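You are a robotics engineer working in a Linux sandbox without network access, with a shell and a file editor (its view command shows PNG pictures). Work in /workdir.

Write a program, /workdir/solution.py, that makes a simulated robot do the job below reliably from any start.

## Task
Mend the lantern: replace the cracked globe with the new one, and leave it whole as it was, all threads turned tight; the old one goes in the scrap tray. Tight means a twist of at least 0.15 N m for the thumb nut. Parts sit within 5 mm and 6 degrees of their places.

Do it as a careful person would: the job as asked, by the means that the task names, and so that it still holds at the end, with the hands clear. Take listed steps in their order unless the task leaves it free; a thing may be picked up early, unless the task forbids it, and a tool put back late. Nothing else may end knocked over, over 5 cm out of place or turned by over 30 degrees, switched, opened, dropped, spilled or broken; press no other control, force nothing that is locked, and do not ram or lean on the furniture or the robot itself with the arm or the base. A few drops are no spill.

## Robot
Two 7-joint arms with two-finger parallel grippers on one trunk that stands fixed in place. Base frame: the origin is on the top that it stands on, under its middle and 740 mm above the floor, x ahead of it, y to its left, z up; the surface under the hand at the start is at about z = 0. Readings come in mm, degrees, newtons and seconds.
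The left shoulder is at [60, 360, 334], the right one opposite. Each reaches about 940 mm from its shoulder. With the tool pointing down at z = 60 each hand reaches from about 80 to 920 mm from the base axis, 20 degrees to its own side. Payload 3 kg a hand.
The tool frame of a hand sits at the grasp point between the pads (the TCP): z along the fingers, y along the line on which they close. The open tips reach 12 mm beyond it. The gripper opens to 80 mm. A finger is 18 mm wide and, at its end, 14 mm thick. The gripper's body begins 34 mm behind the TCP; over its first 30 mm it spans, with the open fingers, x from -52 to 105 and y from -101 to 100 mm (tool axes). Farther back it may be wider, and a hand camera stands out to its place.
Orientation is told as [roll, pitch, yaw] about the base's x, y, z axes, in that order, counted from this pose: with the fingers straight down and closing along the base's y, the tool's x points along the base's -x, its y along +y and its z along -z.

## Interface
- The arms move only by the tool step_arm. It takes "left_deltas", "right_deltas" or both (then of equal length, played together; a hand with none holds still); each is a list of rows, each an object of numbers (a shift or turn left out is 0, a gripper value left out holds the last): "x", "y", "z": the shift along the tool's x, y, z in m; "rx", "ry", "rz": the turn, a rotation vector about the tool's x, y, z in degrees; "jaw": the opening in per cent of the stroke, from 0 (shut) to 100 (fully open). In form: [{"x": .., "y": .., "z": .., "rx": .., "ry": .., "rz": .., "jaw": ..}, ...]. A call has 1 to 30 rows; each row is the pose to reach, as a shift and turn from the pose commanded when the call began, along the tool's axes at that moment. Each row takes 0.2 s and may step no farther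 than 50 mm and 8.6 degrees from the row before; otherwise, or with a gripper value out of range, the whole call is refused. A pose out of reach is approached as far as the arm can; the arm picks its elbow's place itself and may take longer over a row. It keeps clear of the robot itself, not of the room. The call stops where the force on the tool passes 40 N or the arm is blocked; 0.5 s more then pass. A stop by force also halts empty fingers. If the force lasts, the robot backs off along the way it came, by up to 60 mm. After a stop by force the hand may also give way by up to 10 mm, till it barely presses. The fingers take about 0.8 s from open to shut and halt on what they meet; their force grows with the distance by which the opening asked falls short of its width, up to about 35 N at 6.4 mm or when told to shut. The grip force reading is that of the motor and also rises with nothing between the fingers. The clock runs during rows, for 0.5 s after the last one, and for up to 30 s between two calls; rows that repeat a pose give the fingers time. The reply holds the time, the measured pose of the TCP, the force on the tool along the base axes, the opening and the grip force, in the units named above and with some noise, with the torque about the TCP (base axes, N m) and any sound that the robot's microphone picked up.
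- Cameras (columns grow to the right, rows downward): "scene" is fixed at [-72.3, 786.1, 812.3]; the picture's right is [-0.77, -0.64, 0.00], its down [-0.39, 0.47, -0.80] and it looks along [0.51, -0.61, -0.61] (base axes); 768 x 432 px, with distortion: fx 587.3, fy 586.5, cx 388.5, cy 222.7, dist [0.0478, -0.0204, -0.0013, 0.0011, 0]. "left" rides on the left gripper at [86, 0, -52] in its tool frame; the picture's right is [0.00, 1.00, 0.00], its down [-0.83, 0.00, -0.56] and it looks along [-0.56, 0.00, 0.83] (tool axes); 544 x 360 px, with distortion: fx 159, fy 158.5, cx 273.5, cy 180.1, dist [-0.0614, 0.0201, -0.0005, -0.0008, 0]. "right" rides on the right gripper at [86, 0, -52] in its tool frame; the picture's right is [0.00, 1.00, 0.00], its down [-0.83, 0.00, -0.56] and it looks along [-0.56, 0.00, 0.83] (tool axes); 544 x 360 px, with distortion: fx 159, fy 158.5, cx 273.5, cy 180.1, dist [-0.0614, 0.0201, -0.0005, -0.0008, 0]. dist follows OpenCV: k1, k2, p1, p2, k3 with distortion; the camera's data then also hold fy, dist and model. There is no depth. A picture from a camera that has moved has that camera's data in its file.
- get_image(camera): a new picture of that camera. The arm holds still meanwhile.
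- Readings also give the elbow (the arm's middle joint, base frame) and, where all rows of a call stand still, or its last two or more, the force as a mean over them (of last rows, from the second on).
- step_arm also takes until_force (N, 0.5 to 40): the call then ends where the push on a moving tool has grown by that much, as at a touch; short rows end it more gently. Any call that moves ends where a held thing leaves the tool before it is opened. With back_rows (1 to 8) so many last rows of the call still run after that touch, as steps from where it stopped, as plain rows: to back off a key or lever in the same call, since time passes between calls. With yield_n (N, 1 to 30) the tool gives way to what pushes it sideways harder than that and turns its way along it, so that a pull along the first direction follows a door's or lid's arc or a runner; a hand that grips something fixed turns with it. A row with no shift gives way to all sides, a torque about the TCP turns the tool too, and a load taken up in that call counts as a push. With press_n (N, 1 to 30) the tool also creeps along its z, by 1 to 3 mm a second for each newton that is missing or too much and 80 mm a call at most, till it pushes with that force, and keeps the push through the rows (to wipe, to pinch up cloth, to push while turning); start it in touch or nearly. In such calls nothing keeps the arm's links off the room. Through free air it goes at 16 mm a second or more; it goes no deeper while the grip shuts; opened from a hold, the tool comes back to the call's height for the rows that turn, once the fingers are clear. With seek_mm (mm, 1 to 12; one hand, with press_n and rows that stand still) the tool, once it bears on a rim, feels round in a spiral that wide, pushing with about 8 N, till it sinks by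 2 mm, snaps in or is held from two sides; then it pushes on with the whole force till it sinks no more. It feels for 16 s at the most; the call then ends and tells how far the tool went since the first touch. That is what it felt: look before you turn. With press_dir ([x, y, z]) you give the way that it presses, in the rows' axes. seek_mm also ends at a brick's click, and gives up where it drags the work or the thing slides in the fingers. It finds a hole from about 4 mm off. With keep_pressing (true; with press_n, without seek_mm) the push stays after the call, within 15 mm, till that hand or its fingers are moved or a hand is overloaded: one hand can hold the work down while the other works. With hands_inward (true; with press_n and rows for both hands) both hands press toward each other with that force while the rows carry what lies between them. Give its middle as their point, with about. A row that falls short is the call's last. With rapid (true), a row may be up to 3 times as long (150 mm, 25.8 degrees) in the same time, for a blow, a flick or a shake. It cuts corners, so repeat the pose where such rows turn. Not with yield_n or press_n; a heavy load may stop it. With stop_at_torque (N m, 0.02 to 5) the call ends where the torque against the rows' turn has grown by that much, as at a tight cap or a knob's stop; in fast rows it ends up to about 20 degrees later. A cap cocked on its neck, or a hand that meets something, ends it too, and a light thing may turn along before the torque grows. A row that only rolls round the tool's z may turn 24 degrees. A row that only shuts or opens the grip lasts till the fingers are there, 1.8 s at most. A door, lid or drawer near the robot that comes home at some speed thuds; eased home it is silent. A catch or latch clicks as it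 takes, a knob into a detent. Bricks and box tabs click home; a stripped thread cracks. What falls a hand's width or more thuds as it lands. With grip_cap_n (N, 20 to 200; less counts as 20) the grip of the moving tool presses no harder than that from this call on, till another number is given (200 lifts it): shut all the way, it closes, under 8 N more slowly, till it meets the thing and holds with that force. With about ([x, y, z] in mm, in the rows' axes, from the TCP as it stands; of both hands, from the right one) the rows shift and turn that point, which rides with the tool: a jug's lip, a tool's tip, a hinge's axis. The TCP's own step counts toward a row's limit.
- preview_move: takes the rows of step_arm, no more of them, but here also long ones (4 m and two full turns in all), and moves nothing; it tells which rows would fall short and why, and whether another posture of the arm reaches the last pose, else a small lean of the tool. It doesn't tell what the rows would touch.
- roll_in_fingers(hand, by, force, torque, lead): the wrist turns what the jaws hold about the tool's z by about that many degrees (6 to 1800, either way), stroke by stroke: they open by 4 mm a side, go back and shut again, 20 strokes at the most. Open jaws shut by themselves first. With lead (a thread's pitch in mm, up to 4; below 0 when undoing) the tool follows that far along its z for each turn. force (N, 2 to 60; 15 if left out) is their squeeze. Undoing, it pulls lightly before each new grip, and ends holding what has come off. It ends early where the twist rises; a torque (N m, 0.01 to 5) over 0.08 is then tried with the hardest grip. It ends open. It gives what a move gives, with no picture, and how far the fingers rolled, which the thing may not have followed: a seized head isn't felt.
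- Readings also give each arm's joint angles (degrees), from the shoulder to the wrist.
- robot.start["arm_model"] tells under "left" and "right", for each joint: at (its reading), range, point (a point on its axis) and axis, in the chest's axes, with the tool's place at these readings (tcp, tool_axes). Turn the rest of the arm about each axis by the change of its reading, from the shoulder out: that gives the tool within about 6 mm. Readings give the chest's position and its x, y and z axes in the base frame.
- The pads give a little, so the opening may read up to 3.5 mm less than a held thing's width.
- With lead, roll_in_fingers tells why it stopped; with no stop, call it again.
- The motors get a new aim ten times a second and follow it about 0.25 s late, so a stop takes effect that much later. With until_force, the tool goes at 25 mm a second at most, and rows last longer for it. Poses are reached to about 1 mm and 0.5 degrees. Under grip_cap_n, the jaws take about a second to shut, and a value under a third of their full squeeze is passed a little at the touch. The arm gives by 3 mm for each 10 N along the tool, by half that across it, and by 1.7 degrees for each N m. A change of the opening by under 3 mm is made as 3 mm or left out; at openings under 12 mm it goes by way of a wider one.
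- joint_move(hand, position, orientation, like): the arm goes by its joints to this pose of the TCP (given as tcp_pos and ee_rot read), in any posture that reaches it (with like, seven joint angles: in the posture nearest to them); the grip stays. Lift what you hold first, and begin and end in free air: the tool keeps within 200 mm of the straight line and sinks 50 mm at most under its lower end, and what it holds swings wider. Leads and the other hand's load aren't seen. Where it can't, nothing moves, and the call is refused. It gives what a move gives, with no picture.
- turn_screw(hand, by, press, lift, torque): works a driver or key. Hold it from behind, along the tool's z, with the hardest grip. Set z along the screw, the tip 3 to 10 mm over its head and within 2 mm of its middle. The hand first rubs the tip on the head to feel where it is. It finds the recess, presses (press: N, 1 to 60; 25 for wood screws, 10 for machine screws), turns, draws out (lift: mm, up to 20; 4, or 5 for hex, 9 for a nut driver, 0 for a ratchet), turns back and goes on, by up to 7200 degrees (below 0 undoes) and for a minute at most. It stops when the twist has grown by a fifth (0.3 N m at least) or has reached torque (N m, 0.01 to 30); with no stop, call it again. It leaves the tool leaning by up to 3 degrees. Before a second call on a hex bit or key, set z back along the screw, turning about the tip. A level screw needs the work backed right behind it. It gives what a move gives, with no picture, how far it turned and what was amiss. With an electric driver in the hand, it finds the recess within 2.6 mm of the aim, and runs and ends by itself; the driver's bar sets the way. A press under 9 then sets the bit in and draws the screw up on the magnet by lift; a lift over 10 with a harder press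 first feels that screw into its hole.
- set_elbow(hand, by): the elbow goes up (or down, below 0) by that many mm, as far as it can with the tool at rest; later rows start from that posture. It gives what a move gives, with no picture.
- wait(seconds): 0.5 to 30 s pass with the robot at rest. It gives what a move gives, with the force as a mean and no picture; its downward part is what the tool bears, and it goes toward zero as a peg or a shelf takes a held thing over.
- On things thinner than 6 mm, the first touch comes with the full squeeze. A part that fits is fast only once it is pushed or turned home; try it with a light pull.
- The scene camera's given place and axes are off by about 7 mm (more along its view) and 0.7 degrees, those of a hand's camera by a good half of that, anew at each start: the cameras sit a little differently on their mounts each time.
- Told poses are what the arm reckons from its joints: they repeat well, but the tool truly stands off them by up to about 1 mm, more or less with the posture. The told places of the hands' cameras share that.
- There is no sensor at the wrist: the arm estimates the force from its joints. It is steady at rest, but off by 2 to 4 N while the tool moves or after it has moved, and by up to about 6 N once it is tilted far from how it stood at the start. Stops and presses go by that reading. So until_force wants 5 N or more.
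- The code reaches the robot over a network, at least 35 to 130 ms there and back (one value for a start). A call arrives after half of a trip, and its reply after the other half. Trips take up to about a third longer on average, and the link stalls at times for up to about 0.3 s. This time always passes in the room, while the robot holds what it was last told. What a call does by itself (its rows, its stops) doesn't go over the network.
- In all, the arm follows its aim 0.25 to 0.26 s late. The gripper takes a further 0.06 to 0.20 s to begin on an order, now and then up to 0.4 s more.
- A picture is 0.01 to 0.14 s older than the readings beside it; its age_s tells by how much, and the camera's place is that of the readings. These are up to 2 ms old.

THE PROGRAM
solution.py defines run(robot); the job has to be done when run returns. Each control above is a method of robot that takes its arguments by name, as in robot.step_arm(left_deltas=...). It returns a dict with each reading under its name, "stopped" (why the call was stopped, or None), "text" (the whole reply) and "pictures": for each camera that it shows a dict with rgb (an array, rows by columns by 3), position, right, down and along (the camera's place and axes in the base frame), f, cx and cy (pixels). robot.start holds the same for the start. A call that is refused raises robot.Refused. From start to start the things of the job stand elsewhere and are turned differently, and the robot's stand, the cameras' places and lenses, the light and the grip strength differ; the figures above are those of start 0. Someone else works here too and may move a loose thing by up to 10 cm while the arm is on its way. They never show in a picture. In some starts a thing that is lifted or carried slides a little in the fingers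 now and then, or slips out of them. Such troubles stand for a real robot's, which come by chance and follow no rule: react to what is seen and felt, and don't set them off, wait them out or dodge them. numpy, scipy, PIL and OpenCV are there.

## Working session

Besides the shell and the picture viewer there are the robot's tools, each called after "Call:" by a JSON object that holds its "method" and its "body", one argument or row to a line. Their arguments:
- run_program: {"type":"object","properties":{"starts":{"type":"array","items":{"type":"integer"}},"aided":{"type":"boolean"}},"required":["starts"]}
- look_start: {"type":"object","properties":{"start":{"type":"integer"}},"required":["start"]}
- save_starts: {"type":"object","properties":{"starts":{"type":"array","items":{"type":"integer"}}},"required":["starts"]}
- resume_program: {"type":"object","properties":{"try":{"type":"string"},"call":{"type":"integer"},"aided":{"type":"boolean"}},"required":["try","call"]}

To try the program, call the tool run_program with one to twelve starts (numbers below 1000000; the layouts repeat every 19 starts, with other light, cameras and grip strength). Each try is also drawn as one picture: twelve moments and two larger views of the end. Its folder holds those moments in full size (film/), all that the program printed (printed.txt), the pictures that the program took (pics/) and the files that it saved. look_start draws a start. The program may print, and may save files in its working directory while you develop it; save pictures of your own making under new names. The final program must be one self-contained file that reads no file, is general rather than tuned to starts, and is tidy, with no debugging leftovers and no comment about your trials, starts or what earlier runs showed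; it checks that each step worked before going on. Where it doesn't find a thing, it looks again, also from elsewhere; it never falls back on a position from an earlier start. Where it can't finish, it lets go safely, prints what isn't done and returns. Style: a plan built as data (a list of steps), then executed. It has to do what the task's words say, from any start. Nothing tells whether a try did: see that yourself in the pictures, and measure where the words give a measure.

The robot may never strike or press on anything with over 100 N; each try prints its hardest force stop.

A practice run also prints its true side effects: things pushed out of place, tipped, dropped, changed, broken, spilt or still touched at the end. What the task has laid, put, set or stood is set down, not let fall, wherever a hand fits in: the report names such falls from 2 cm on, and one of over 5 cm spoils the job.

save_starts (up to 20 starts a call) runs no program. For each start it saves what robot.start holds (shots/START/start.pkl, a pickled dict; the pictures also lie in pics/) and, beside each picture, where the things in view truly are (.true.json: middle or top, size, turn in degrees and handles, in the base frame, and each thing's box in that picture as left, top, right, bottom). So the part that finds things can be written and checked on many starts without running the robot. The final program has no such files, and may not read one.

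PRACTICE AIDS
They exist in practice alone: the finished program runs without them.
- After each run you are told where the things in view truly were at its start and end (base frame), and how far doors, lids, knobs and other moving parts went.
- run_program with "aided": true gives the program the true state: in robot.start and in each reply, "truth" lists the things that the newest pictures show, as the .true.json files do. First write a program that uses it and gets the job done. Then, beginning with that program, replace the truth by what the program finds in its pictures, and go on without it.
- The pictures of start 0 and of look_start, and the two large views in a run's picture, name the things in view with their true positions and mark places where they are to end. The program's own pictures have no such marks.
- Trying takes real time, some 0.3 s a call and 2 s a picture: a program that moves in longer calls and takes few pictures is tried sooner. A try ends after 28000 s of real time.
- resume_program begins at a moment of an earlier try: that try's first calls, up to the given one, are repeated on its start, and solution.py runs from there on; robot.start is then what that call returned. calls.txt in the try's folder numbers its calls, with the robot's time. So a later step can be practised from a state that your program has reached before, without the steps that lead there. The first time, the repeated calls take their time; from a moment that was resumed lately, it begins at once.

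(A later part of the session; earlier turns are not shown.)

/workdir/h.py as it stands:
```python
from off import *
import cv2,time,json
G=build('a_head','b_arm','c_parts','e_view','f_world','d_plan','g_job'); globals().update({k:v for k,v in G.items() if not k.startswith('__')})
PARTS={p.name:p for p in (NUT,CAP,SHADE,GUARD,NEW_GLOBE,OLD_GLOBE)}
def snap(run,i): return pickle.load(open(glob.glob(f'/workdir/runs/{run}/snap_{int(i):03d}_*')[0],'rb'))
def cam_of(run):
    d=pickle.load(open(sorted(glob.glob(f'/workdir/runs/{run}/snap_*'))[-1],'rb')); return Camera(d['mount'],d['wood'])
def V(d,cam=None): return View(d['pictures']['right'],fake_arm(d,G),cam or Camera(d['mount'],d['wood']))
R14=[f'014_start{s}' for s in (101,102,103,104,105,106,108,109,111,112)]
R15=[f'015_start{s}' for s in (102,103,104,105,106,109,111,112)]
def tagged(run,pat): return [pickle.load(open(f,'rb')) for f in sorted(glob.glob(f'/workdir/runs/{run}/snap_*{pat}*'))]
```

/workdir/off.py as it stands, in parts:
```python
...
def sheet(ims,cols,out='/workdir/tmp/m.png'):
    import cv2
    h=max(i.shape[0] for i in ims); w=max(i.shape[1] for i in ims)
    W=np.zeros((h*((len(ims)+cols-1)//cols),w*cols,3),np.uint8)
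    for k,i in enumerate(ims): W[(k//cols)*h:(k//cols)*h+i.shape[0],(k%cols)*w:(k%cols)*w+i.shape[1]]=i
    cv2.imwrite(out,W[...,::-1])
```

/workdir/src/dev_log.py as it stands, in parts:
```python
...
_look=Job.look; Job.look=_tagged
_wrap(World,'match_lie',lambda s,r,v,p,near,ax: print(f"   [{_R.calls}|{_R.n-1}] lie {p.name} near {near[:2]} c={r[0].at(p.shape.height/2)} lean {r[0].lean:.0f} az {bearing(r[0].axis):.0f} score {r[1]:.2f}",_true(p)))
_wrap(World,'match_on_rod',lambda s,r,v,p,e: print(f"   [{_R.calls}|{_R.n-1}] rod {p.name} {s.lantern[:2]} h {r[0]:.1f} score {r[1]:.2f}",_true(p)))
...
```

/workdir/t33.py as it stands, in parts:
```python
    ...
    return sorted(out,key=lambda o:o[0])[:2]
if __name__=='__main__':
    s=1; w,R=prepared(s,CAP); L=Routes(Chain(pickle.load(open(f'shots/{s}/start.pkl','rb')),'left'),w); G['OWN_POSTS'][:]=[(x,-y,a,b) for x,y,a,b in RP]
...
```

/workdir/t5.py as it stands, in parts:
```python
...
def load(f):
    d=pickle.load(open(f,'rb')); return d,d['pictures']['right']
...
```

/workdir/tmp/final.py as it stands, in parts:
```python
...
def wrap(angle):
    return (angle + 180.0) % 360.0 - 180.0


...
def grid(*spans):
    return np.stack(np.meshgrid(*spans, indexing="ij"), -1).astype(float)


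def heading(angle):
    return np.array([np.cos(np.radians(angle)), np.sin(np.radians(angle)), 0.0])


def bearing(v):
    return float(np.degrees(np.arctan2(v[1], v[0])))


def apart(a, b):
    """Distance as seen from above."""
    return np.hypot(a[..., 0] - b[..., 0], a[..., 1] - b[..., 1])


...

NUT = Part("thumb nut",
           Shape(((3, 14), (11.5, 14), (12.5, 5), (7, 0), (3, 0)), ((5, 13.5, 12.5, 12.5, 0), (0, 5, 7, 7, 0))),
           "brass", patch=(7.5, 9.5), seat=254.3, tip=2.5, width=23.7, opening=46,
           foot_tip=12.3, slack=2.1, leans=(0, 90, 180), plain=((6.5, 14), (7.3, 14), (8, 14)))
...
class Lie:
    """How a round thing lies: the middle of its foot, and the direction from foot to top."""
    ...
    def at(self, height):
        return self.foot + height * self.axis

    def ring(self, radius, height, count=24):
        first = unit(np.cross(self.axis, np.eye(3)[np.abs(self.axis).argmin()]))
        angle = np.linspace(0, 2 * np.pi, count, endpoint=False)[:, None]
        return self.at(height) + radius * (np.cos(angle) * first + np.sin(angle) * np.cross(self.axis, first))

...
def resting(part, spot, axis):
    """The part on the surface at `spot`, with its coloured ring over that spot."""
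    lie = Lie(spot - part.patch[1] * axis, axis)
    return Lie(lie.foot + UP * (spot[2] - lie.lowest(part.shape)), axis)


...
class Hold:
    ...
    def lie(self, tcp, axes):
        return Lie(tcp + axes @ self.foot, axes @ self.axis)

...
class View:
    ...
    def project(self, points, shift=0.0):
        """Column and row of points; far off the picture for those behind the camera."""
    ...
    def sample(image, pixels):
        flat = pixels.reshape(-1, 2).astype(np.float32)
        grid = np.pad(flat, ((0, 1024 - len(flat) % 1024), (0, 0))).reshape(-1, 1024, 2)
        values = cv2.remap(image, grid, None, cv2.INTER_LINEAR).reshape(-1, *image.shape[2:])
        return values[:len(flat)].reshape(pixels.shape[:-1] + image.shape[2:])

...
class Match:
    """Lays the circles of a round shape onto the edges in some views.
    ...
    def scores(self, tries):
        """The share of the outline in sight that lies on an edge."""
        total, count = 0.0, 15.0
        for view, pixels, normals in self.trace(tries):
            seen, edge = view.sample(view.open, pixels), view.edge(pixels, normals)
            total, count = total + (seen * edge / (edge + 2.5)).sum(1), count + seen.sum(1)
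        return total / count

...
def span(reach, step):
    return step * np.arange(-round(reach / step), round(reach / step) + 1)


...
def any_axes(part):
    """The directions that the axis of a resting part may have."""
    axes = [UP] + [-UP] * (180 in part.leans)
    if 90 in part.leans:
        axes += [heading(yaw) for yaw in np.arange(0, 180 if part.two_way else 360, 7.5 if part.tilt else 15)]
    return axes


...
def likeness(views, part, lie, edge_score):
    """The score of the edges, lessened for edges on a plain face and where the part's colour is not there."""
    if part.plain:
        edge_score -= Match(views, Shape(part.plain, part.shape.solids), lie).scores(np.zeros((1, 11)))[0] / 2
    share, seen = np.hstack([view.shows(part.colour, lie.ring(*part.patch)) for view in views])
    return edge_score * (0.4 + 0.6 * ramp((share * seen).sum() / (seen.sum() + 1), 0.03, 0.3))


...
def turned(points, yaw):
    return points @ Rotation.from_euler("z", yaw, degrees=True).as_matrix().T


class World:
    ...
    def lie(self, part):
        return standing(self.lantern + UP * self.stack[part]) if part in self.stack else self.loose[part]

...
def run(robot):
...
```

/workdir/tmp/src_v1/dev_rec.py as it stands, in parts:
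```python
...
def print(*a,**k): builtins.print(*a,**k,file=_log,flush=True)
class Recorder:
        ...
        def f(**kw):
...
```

```bash
cd /workdir && cat > t42.py <<'EOF'
from h import *
def nut(d): return [t for t in d['truth'] if t['name']=='thumb nut'][0]
def crop(run,i,half=32,sc=5,lie=None,part=NUT,what=None):
    d=snap(run,i); v=V(d); c=np.array(nut(d)['centre']); p=v.project(c).round().astype(int)
    im=np.pad(d['pictures']['right']['rgb'],((99,99),(99,99),(0,0)))
    if what: im=np.pad((np.dstack([v.colours[what]]*3)*255).astype(np.uint8),((99,99),(99,99),(0,0)))
    im=im[p[1]+99-half:p[1]+99+half,p[0]+99-half:p[0]+99+half]
    im=cv2.resize(im,None,fx=sc,fy=sc,interpolation=cv2.INTER_CUBIC)
    if lie is not None:
        m=Match([v],part.shape,lie)
        for q in v.project(lie.foot+m.outlines[0][0]): cv2.circle(im,tuple(((q-p+half+.5)*sc).astype(int).tolist()),1,(255,0,255),-1)
    cv2.putText(im,f"{run[-3:]} {i}",(3,14),0,0.45,(255,0,255),1); return im
if __name__=='__main__':
    ims=[crop(f'021_start{s}',i,26,5) for s,I in ((205,(21,22,23,26,55,54)),(202,(30,31,32,50,51,76)),(204,(33,34,35,48,62,63)),(201,(21,22,23,25,26,70))) for i in I]
    sheet(ims,6)
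EOF
python3 t42.py; cat off.py
```

```text
import pickle,glob,sys,os
import numpy as np
from types import SimpleNamespace as NS
np.set_printoptions(precision=2,suppress=True,linewidth=200)
def build(*names):
    src=''.join(open(f'/workdir/src/{n}.py').read() for n in names)
    import types; m=types.ModuleType('sol'); sys.modules['sol']=m; exec(compile(src,'sol','exec'),m.__dict__); return m.__dict__
def fake_arm(d,G):
    a=G['Arm'].__new__(G['Arm']); a.hand='right'; a.reply=d; return a
def snaps(run,pat): return [pickle.load(open(f,'rb')) for f in sorted(glob.glob(f'/workdir/runs/{run}/snap_*{pat}*.pkl'))]
def truth(d,n):
    for t in d['truth']:
        if t['name']==n: return t
def draw(G,view,match=None,x=None,crop=(172,90,372,310),sc=4,mask=False,txt=''):
    import cv2
    im=view.picture['rgb'].copy()
    if mask: im=(im*(0.6+0.4*view.open[...,None])).astype(np.uint8)
    l,t,r,b=crop; im=cv2.resize(im[t:b,l:r],None,fx=sc,fy=sc,interpolation=cv2.INTER_CUBIC)
    if match is not None:
        for v,p,n in match.trace(x[None]):
            if v is view:
                for u in p[0]: cv2.circle(im,(int(round((u[0]-l+.5)*sc-.5)),int(round((u[1]-t+.5)*sc-.5))),1,(0,255,255),-1)
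    cv2.putText(im,txt,(3,14),0,0.5,(255,0,255),1)
    return im
def sheet(ims,cols,out='/workdir/tmp/m.png'):
    import cv2
    h=max(i.shape[0] for i in ims); w=max(i.shape[1] for i in ims)
    W=np.zeros((h*((len(ims)+cols-1)//cols),w*cols,3),np.uint8)
    for k,i in enumerate(ims): W[(k//cols)*h:(k//cols)*h+i.shape[0],(k%cols)*w:(k%cols)*w+i.shape[1]]=i
    cv2.imwrite(out,W[...,::-1])
```

View /workdir/tmp/m.png

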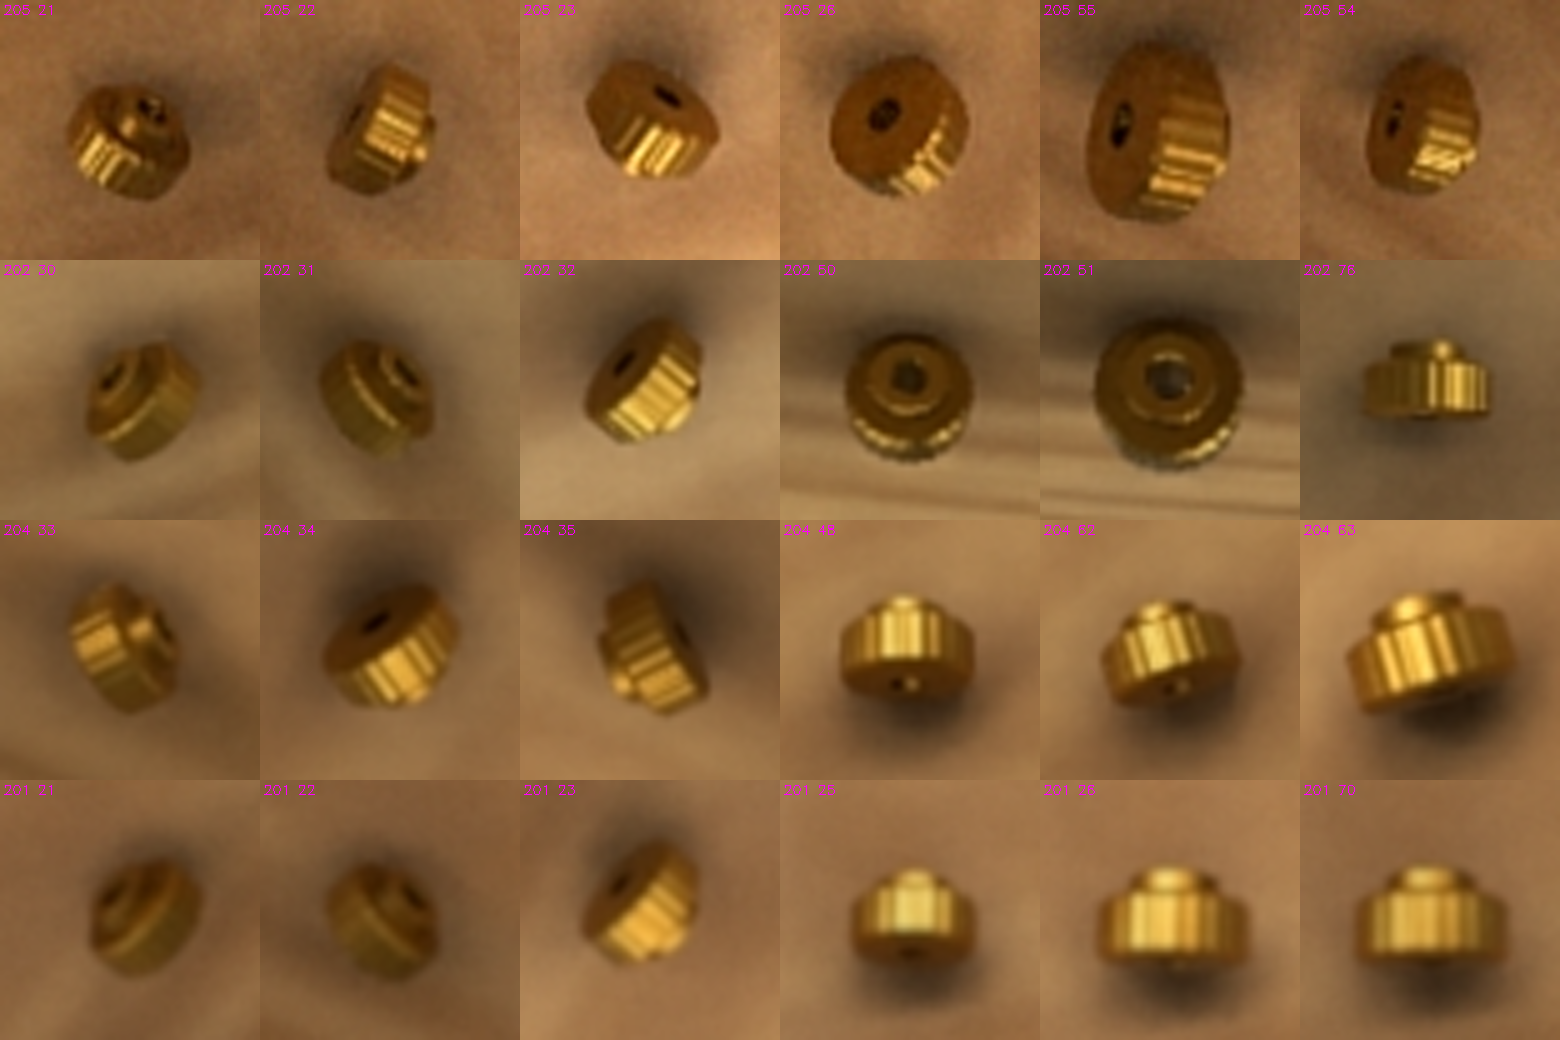

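```bash
cd /workdir && cat > t43.py <<'EOF'
from t42 import *
ims=[crop(f'021_start{s}',i,26,4,what='brass') for s,I in ((205,(21,22,23,26,55,54)),(202,(30,31,32,50,51,76)),(204,(33,34,35,48,62,63)),(201,(21,22,23,25,26,70))) for i in I]
sheet(ims,6)
EOF
python3 t43.py
```

```text
(no output)
```

View /workdir/tmp/m.png

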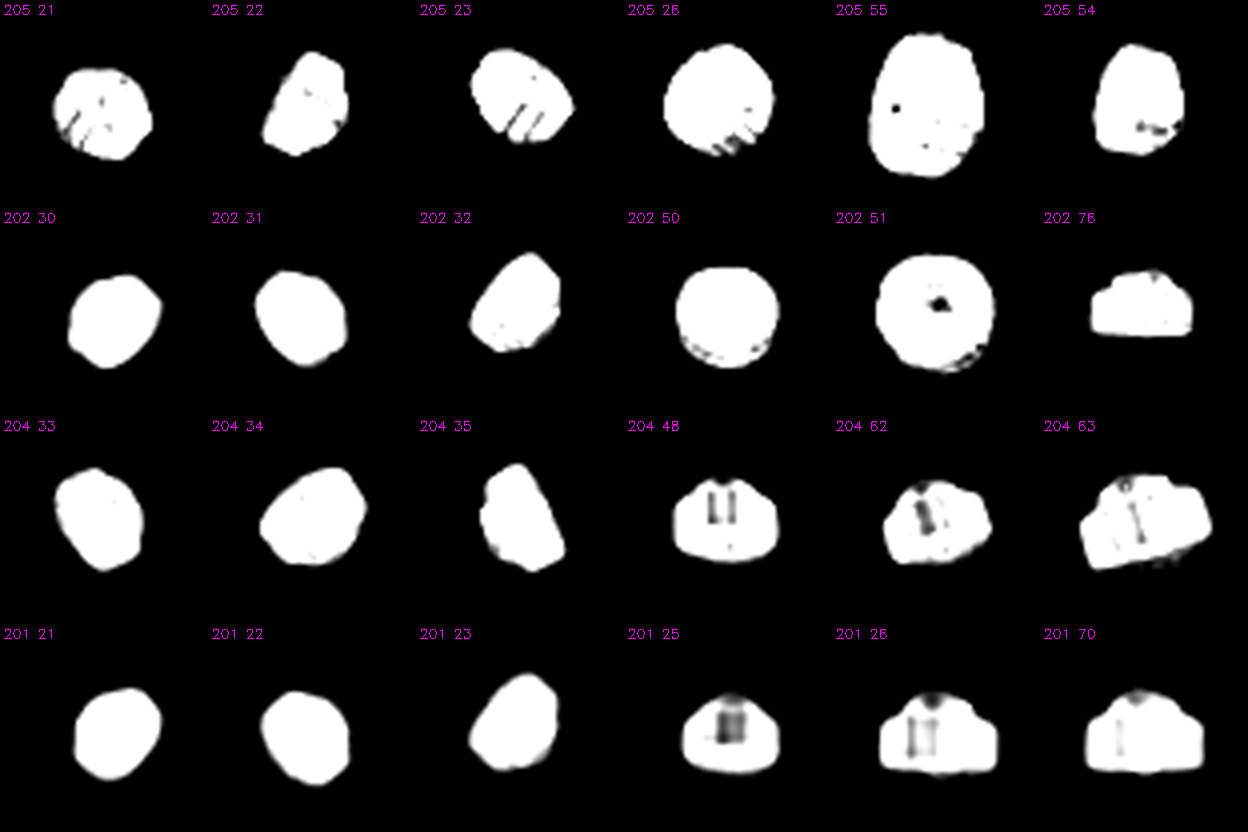

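```bash
cd /workdir && cat > t44.py <<'EOF'
"""collect groups of views of a part on the table"""
from h import *
import re
out=[]
for r in sorted(glob.glob('runs/01[46]_*')+glob.glob('runs/02[1-9]_*')):
    run=r[5:]; seen={}
    if not os.path.exists(r+'/log.txt'): continue
    for l in open(r+'/log.txt'):
        m=re.match(r'\s*\[\d+\|(\d+)\] lie (.*?) near \[\s*(\S+)\s+(\S+)\s*\] c=.*? lean (\d+) az (\S+) score (\S+) true c=(\[.*?\]) tilt (\d+) yaw (\S+)',l)
        if not m: continue
        i=int(m[1]); f=glob.glob(f'{r}/snap_{i:03d}_*')
        if not f: continue
        three='inspect' in f[0]; c=np.array(eval(m[8])); near=np.array([float(m[3]),float(m[4]),0])
        key=(m[2],three,tuple((c/4).round()),int(m[9])//45,tuple((near/20).round())); seen[key]=seen.get(key,0)+1
        if seen[key]>(1 if three else 2): continue
        out.append(dict(run=run,idx=list(range(i-2*three,i+1)),part=m[2],near=near,c=c,tilt=int(m[9]),yaw=float(m[10]),lean=int(m[5]),az=float(m[6]),score=float(m[7])))
pickle.dump(out,open('tmp/groups.pkl','wb'))
from collections import Counter
print(Counter((g['part'],len(g['idx']),round(g['tilt']/90)*90 if apart(g['c'],g['near'])<30 else 'absent') for g in out))
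EOF
python3 t44.py
cat > t45.py <<'EOF'
from t42 import *
WAYS=np.array([heading(a)[:2] for a in range(0,360,15)])
def sil(views,part,pts,grow=0.7):
    off=np.array([-2.5,-1.5,-.5,.5,1.5,2.5]); total,count=0.,2.
    for v in views:
        px=v.project(pts); ex=np.take_along_axis(px,(px@WAYS.T).argmax(1)[...,None],1)
        ac=ex[:,:,None]+(off+grow)[:,None]*WAYS[:,None]
        seen=v.sample(v.open,ac).min(-1)
        total=total+(v.sample(v.colours[part.colour],ac)@(-np.sign(off)/3)*seen).sum(1); count=count+seen.sum(1)
    return total/count
def fit(views,part,near,axis,grow=0.7):
    lie=resting(part,near,axis); best=None
    for reach,step,sw in ((24,3,[0]),(3,1,[-6,0,6]),(1,.5,[-3,0,3])):
        res=[]
        for s in (sw if abs(axis[2])<.9 else [0]):
            l=resting(part,lie.at(part.patch[1])*[1,1,0],turned(lie.axis,s)); pts=np.vstack([l.ring(r,h) for r,h in ((11.5,14),(12.5,13),(12.5,5),(7,0))])
            sh=grid(span(reach,step),span(reach,step),[0]).reshape(-1,3); sc=sil(views,part,pts+sh[:,None],grow); res.append((sc.max(),Lie(l.foot+sh[sc.argmax()],l.axis)))
        sc,lie=max(res,key=lambda x:x[0])
    return lie,sc
if __name__=='__main__':
  for g in pickle.load(open('tmp/groups.pkl','rb')):
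    if g['part']!='thumb nut' or len(g['idx'])<3: continue
    views=[V(snap(g['run'],i)) for i in g['idx']]
    res=[fit(views,NUT,g['near'],a) for a in any_axes(NUT)]
    side=max(res[2:],key=lambda x:x[1]); rev=max((r for r in res[2:] if r[0].axis@side[0].axis<0),key=lambda x:x[1]); lie,sc=max(res,key=lambda x:x[1])
    e=lambda l: likeness(views,NUT,l,Match(views,NUT.shape,l).scores(np.zeros((1,11)))[0])
    print(g['run'][1:3],g['run'][9:],g['idx'][-1],'true',g['tilt'] if apart(g['c'],g['near'])<30 else 'none','old',g['lean'],f"{g['az']:.0f} {g['score']:.2f} | new {lie.lean:.0f} az {bearing(lie.axis):.0f} err {apart(lie.at(7),g['c']):.1f} |",'sil',*[f'{r[1]:.2f}' for r in (res[0],res[1],side,rev)],'edge',*[f'{e(r[0]):.2f}' for r in (res[0],res[1],side,rev)],flush=True)
EOF
timeout 550 python3 t45.py
```

```text
Counter({('thumb nut', 1, 0): 83, ('globe guard', 1, 0): 67, ('vent cap', 1, 0): 63, ('thumb nut', 1, 90): 62, ('new globe', 1, 0): 44, ('lantern shade', 1, 0): 37, ('thumb nut', 3, 90): 32, ('globe guard', 3, 'absent'): 26, ('globe guard', 1, 'absent'): 23, ('new globe', 3, 0): 21, ('thumb nut', 3, 0): 18, ('cracked globe', 1, 0): 16, ('globe guard', 3, 0): 15, ('vent cap', 3, 0): 14, ('lantern shade', 1, 180): 14, ('thumb nut', 1, 180): 14, ('cracked globe', 3, 'absent'): 11, ('vent cap', 3, 'absent'): 10, ('new globe', 3, 'absent'): 9, ('lantern shade', 3, 'absent'): 9, ('vent cap', 1, 180): 7, ('thumb nut', 3, 180): 6, ('cracked globe', 1, 'absent'): 5, ('lantern shade', 3, 0): 5, ('globe guard', 1, 180): 4, ('lantern shade', 3, 180): 3, ('thumb nut', 1, 'absent'): 3, ('globe guard', 3, 90): 3, ('new globe', 1, 'absent'): 2, ('vent cap', 3, 180): 2, ('globe guard', 3, 180): 2, ('vent cap', 1, 'absent'): 1, ('thumb nut', 3, 'absent'): 1})
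16 0 22 true 0 old 0 0 0.69 | new 180 az 0 err 2.5 | sil 0.70 0.75 0.67 0.66 edge 0.69 0.61 0.30 0.21
16 1 148 true 0 old 0 0 0.64 | new 0 az 0 err 1.1 | sil 0.66 0.58 0.44 0.43 edge 0.64 0.51 0.27 0.20
16 2 22 true 0 old 0 0 0.62 | new 0 az 0 err 1.0 | sil 0.72 0.53 0.49 0.49 edge 0.62 0.54 0.23 0.27
16 4 22 true 180 old 180 0 0.67 | new 180 az 0 err 1.0 | sil 0.46 0.69 0.36 0.34 edge 0.38 0.66 0.13 0.20
16 4 30 true 180 old 180 0 0.68 | new 180 az 0 err 0.7 | sil 0.46 0.64 0.37 0.31 edge 0.38 0.68 0.15 0.14
16 4 37 true 90 old 90 106 0.40 | new 90 az -72 err 0.4 | sil 0.36 0.30 0.64 0.55 edge 0.27 0.26 0.35 0.42
16 4 44 true 90 old 90 -73 0.39 | new 90 az -69 err 0.8 | sil 0.35 0.30 0.67 0.61 edge 0.20 0.25 0.38 0.31
16 4 51 true 90 old 90 -133 0.49 | new 90 az -132 err 1.4 | sil 0.41 0.32 0.64 0.57 edge 0.25 0.34 0.49 0.31
16 4 71 true 90 old 90 -134 0.49 | new 90 az -132 err 1.4 | sil 0.40 0.31 0.63 0.57 edge 0.24 0.33 0.46 0.31
16 4 92 true 90 old 90 -134 0.48 | new 90 az -135 err 1.3 | sil 0.40 0.32 0.64 0.57 edge 0.26 0.36 0.48 0.33
16 4 103 true 90 old 90 75 0.39 | new 90 az -102 err 0.7 | sil 0.36 0.29 0.63 0.55 edge 0.27 0.24 0.38 0.34
16 4 111 true 90 old 90 -105 0.36 | new 90 az -108 err 0.5 | sil 0.39 0.29 0.62 0.56 edge 0.28 0.24 0.37 0.29
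16 4 152 true 90 old 90 -134 0.51 | new 90 az -135 err 1.3 | sil 0.40 0.33 0.65 0.57 edge 0.25 0.31 0.50 0.33
16 4 159 true 90 old 90 -135 0.48 | new 90 az -135 err 0.4 | sil 0.42 0.31 0.65 0.59 edge 0.24 0.30 0.48 0.32
16 4 166 true 90 old 90 -134 0.48 | new 90 az -135 err 1.1 | sil 0.40 0.31 0.64 0.57 edge 0.24 0.34 0.48 0.33
16 6 22 true 0 old 0 0 0.60 | new 0 az 0 err 2.0 | sil 0.69 0.52 0.50 0.50 edge 0.58 0.53 0.22 0.24
16 6 79 true 0 old 0 0 0.65 | new 0 az 0 err 1.5 | sil 0.66 0.50 0.53 0.53 edge 0.65 0.54 0.18 0.30
16 6 210 true 0 old 0 0 0.69 | new 180 az 0 err 2.8 | sil 0.77 0.78 0.67 0.67 edge 0.62 0.58 0.31 0.15
16 6 218 true 0 old 0 0 0.59 | new 0 az 0 err 1.4 | sil 0.68 0.52 0.50 0.49 edge 0.58 0.49 0.21 0.22
16 8 22 true 0 old 0 0 0.66 | new 0 az 0 err 1.5 | sil 0.72 0.48 0.48 0.47 edge 0.66 0.51 0.30 0.21
16 9 22 true 0 old 0 0 0.62 | new 0 az 0 err 1.6 | sil 0.73 0.55 0.50 0.48 edge 0.62 0.53 0.27 0.23
21 201 23 true 90 old 90 166 0.38 | new 90 az -15 err 1.1 | sil 0.35 0.30 0.56 0.50 edge 0.19 0.26 0.28 0.26
21 201 30 true 0 old 0 0 0.59 | new 0 az 0 err 0.5 | sil 0.65 0.53 0.50 0.48 edge 0.57 0.52 0.21 0.25
21 201 37 true 90 old 90 166 0.41 | new 90 az -15 err 1.1 | sil 0.34 0.29 0.56 0.50 edge 0.27 0.28 0.27 0.41
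21 201 89 true 90 old 90 167 0.36 | new 90 az -12 err 1.4 | sil 0.32 0.30 0.56 0.51 edge 0.26 0.27 0.30 0.24
21 201 114 true 90 old 90 -74 0.33 | new 90 az -72 err 1.7 | sil 0.36 0.29 0.57 0.50 edge 0.29 0.28 0.32 0.26
21 201 124 true 90 old 90 -74 0.32 | new 90 az -72 err 1.2 | sil 0.32 0.29 0.52 0.44 edge 0.12 0.29 0.32 0.20
21 201 135 true 0 old 0 0 0.59 | new 0 az 0 err 0.5 | sil 0.65 0.50 0.49 0.48 edge 0.57 0.52 0.23 0.25
21 201 147 true 90 old 90 166 0.39 | new 90 az -12 err 0.7 | sil 0.35 0.31 0.54 0.50 edge 0.18 0.30 0.28 0.37
21 201 154 true 0 old 0 0 0.60 | new 0 az 0 err 1.4 | sil 0.68 0.54 0.49 0.48 edge 0.59 0.52 0.22 0.21
21 201 168 true 0 old 0 0 0.58 | new 0 az 0 err 1.4 | sil 0.65 0.52 0.49 0.47 edge 0.56 0.53 0.24 0.24
21 201 181 true 90 old 90 166 0.41 | new 90 az -15 err 0.7 | sil 0.36 0.30 0.55 0.51 edge 0.19 0.27 0.29 0.40
21 201 229 true 90 old 180 0 0.42 | new 90 az -156 err 1.5 | sil 0.39 0.41 0.50 0.49 edge 0.23 0.31 0.11 0.08
21 202 32 true 90 old 90 -165 0.45 | new 90 az 15 err 1.6 | sil 0.39 0.32 0.66 0.59 edge 0.20 0.25 0.34 0.46
21 202 55 true 180 old 180 0 0.66 | new 180 az 0 err 1.0 | sil 0.46 0.66 0.38 0.34 edge 0.40 0.65 0.19 0.12
21 202 66 true 180 old 180 0 0.65 | new 180 az 0 err 2.0 | sil 0.48 0.66 0.36 0.32 edge 0.42 0.64 0.19 0.17
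21 202 74 true 90 old 90 136 0.43 | new 90 az 135 err 2.3 | sil 0.37 0.33 0.60 0.55 edge 0.33 0.29 0.41 0.31
21 202 87 true none old 90 -90 0.13 | new 90 az -150 err 635.4 | sil 0.04 0.04 0.11 0.09 edge 0.02 0.05 0.02 0.05
21 202 98 true 0 old 0 0 0.63 | new 0 az 0 err 2.5 | sil 0.69 0.53 0.47 0.47 edge 0.63 0.48 0.24 0.25
21 202 218 true 0 old 0 0 0.63 | new 0 az 0 err 2.1 | sil 0.68 0.53 0.48 0.47 edge 0.63 0.51 0.23 0.26
21 204 28 true 0 old 0 0 0.64 | new 0 az 0 err 1.1 | sil 0.75 0.55 0.52 0.51 edge 0.64 0.54 0.24 0.24
21 204 35 true 90 old 90 -30 0.30 | new 90 az -30 err 1.2 | sil 0.33 0.31 0.59 0.47 edge 0.25 0.26 0.30 0.23
21 204 56 true 90 old 180 0 0.35 | new 90 az -30 err 1.2 | sil 0.33 0.32 0.60 0.49 edge 0.27 0.30 0.33 0.30
21 204 67 true 0 old 0 0 0.64 | new 0 az 0 err 1.0 | sil 0.73 0.57 0.48 0.48 edge 0.63 0.53 0.22 0.26
21 204 78 true 0 old 0 0 0.65 | new 0 az 0 err 0.7 | sil 0.68 0.56 0.48 0.46 edge 0.64 0.51 0.26 0.15
21 204 91 true 90 old 180 0 0.36 | new 90 az 99 err 3.6 | sil 0.40 0.41 0.52 0.51 edge 0.21 0.30 0.04 0.23
21 204 99 true 90 old 90 46 0.40 | new 90 az 45 err 0.8 | sil 0.35 0.34 0.61 0.53 edge 0.32 0.26 0.39 0.29
21 204 106 true 90 old 90 -164 0.42 | new 90 az -162 err 1.3 | sil 0.40 0.27 0.60 0.53 edge 0.27 0.31 0.40 0.33
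21 204 117 true 180 old 180 0 0.64 | new 180 az 0 err 0.7 | sil 0.48 0.69 0.39 0.33 edge 0.38 0.61 0.10 0.11
21 204 125 true 90 old 90 -45 0.31 | new 90 az 135 err 0.8 | sil 0.37 0.32 0.60 0.51 edge 0.22 0.25 0.31 0.29
21 204 132 true 180 old 180 0 0.65 | new 180 az 0 err 1.1 | sil 0.53 0.72 0.41 0.36 edge 0.42 0.62 0.10 0.13
21 204 139 true 90 old 90 -44 0.32 | new 90 az 135 err 1.3 | sil 0.35 0.32 0.58 0.49 edge 0.25 0.25 0.29 0.29
21 204 153 true 90 old 0 0 0.29 | new 90 az 135 err 0.8 | sil 0.37 0.32 0.58 0.49 edge 0.23 0.26 0.28 0.28
21 204 179 true 90 old 0 0 0.29 | new 90 az 135 err 1.3 | sil 0.37 0.32 0.60 0.51 edge 0.21 0.26 0.28 0.29
21 204 190 true 90 old 90 -46 0.30 | new 90 az 135 err 1.5 | sil 0.36 0.34 0.60 0.52 edge 0.22 0.26 0.30 0.30
21 205 23 true 90 old 180 0 0.41 | new 90 az -60 err 1.3 | sil 0.41 0.30 0.62 0.53 edge 0.26 0.23 0.32 0.38
21 205 34 true 90 old 180 0 0.40 | new 90 az -63 err 1.4 | sil 0.40 0.30 0.64 0.57 edge 0.28 0.26 0.33 0.35
```

```bash
cd /workdir && cat > t46.py <<'EOF'
from t45 import *
Gs={(g['run'][9:],g['idx'][-1]):g for g in pickle.load(open('tmp/groups.pkl','rb')) if g['run'][:3]=='021'}
ims=[]
for key,az,more in ((('201',23),-15,[25,26]),(('202',32),15,[50,51]),(('204',91),134,[94,95]),(('205',23),-61,[26,55])):
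    g=Gs[key]; views=[V(snap(g['run'],i)) for i in g['idx']]
    print(key,[f"{fit(views,NUT,g['near'],heading(az),gr)[1]:.2f}/{fit(views,NUT,g['near'],heading(az+180),gr)[1]:.2f}" for gr in (0.3,0.7,1.1,1.5,1.9)])
    lie,_=fit(views,NUT,g['near'],heading(az),1.3)
    ims+=[crop(g['run'],i,24,6,lie) for i in g['idx']+more]
sheet(ims,5)
EOF
python3 t46.py
```

```text
('201', 23) ['0.68/0.60', '0.56/0.50', '0.44/0.41', '0.39/0.37', '0.35/0.34']
('202', 32) ['0.76/0.68', '0.66/0.59', '0.53/0.48', '0.43/0.40', '0.37/0.36']
('204', 91) ['0.50/0.63', '0.41/0.51', '0.34/0.40', '0.31/0.38', '0.31/0.35']
('205', 23) ['0.73/0.62', '0.62/0.53', '0.49/0.44', '0.41/0.38', '0.37/0.35']
```

View /workdir/tmp/m.png

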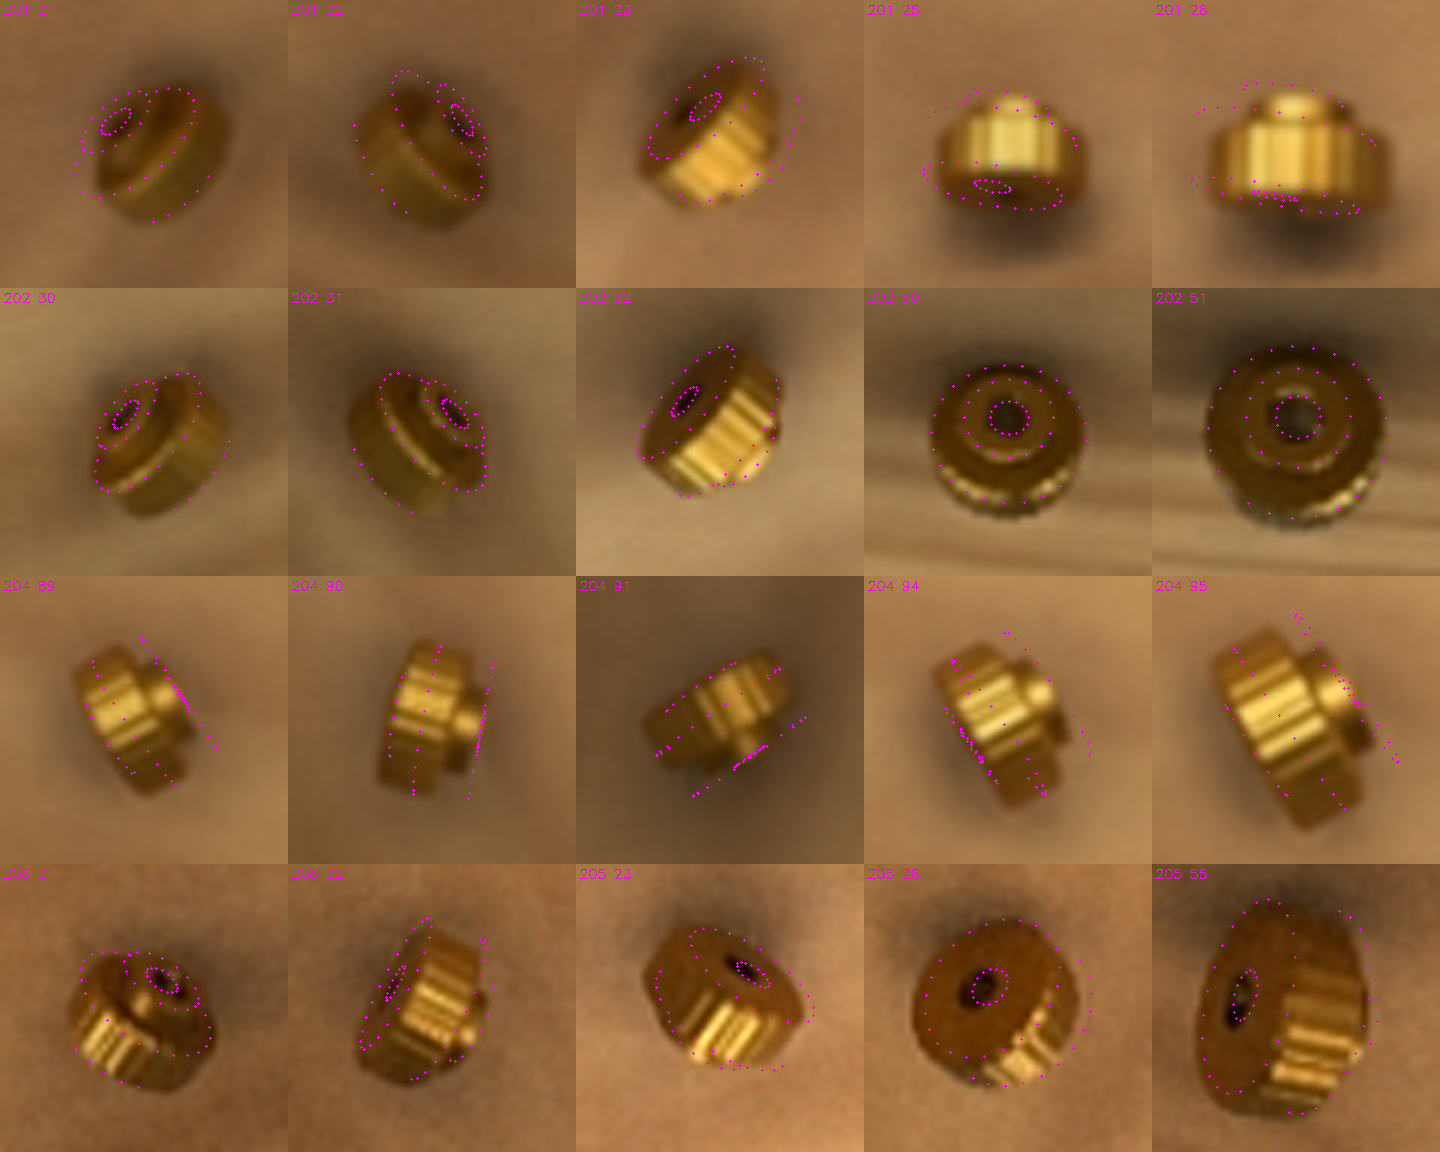

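```bash
cd /workdir && cat > t47.py <<'EOF'
from t45 import *
Gs=[g for g in pickle.load(open('tmp/groups.pkl','rb')) if g['part']=='thumb nut' and g['tilt']==90 and apart(g['c'],g['near'])<30]
for n in (3,1):
  res=[]
  for g in [g for g in Gs if len(g['idx'])==n][::1 if n==3 else 2]:
    views=[V(snap(g['run'],i)) for i in g['idx']]; row=[]
    for gr in (-.9,-.6,-.3,0,.3):
        a,b=sorted((fit(views,NUT,g['near'],heading(g['yaw']+k),gr) for k in (90,-90)),key=lambda x:-x[1])
        row.append((a[1],a[1]-b[1],apart(a[0].at(7),g['c']),abs(wrap(2*(bearing(a[0].axis)-g['yaw']-90))/2)))
    res.append(row)
  res=np.array(res); print(n,len(res)); print('mean\n',res.mean(0).T,'\nmin\n',res.min(0).T[:2],'\nmax\n',res.max(0).T[2:])
EOF
timeout 570 python3 t47.py
```

```text
3 32
mean
 [[0.77 0.81 0.81 0.77 0.71]
 [0.04 0.06 0.08 0.09 0.09]
 [1.28 1.04 1.03 1.04 1.03]
 [3.09 1.03 0.56 0.84 0.75]] 
min
 [[0.74 0.78 0.73 0.65 0.57]
 [0.   0.01 0.03 0.04 0.05]] 
max
 [[3.23 1.8  1.79 1.79 1.8 ]
 [9.   6.   3.   3.   3.  ]]
1 31
mean
 [[0.75 0.75 0.73 0.69 0.63]
 [0.06 0.06 0.07 0.07 0.06]
 [1.95 2.24 1.78 1.8  1.36]
 [4.65 3.39 2.71 2.13 2.23]] 
min
 [[0.69 0.71 0.65 0.59 0.52]
 [0.   0.   0.   0.   0.  ]] 
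max
 [[6.61 6.83 5.84 5.43 4.84]
 [9.   9.   9.   9.   9.  ]]
```

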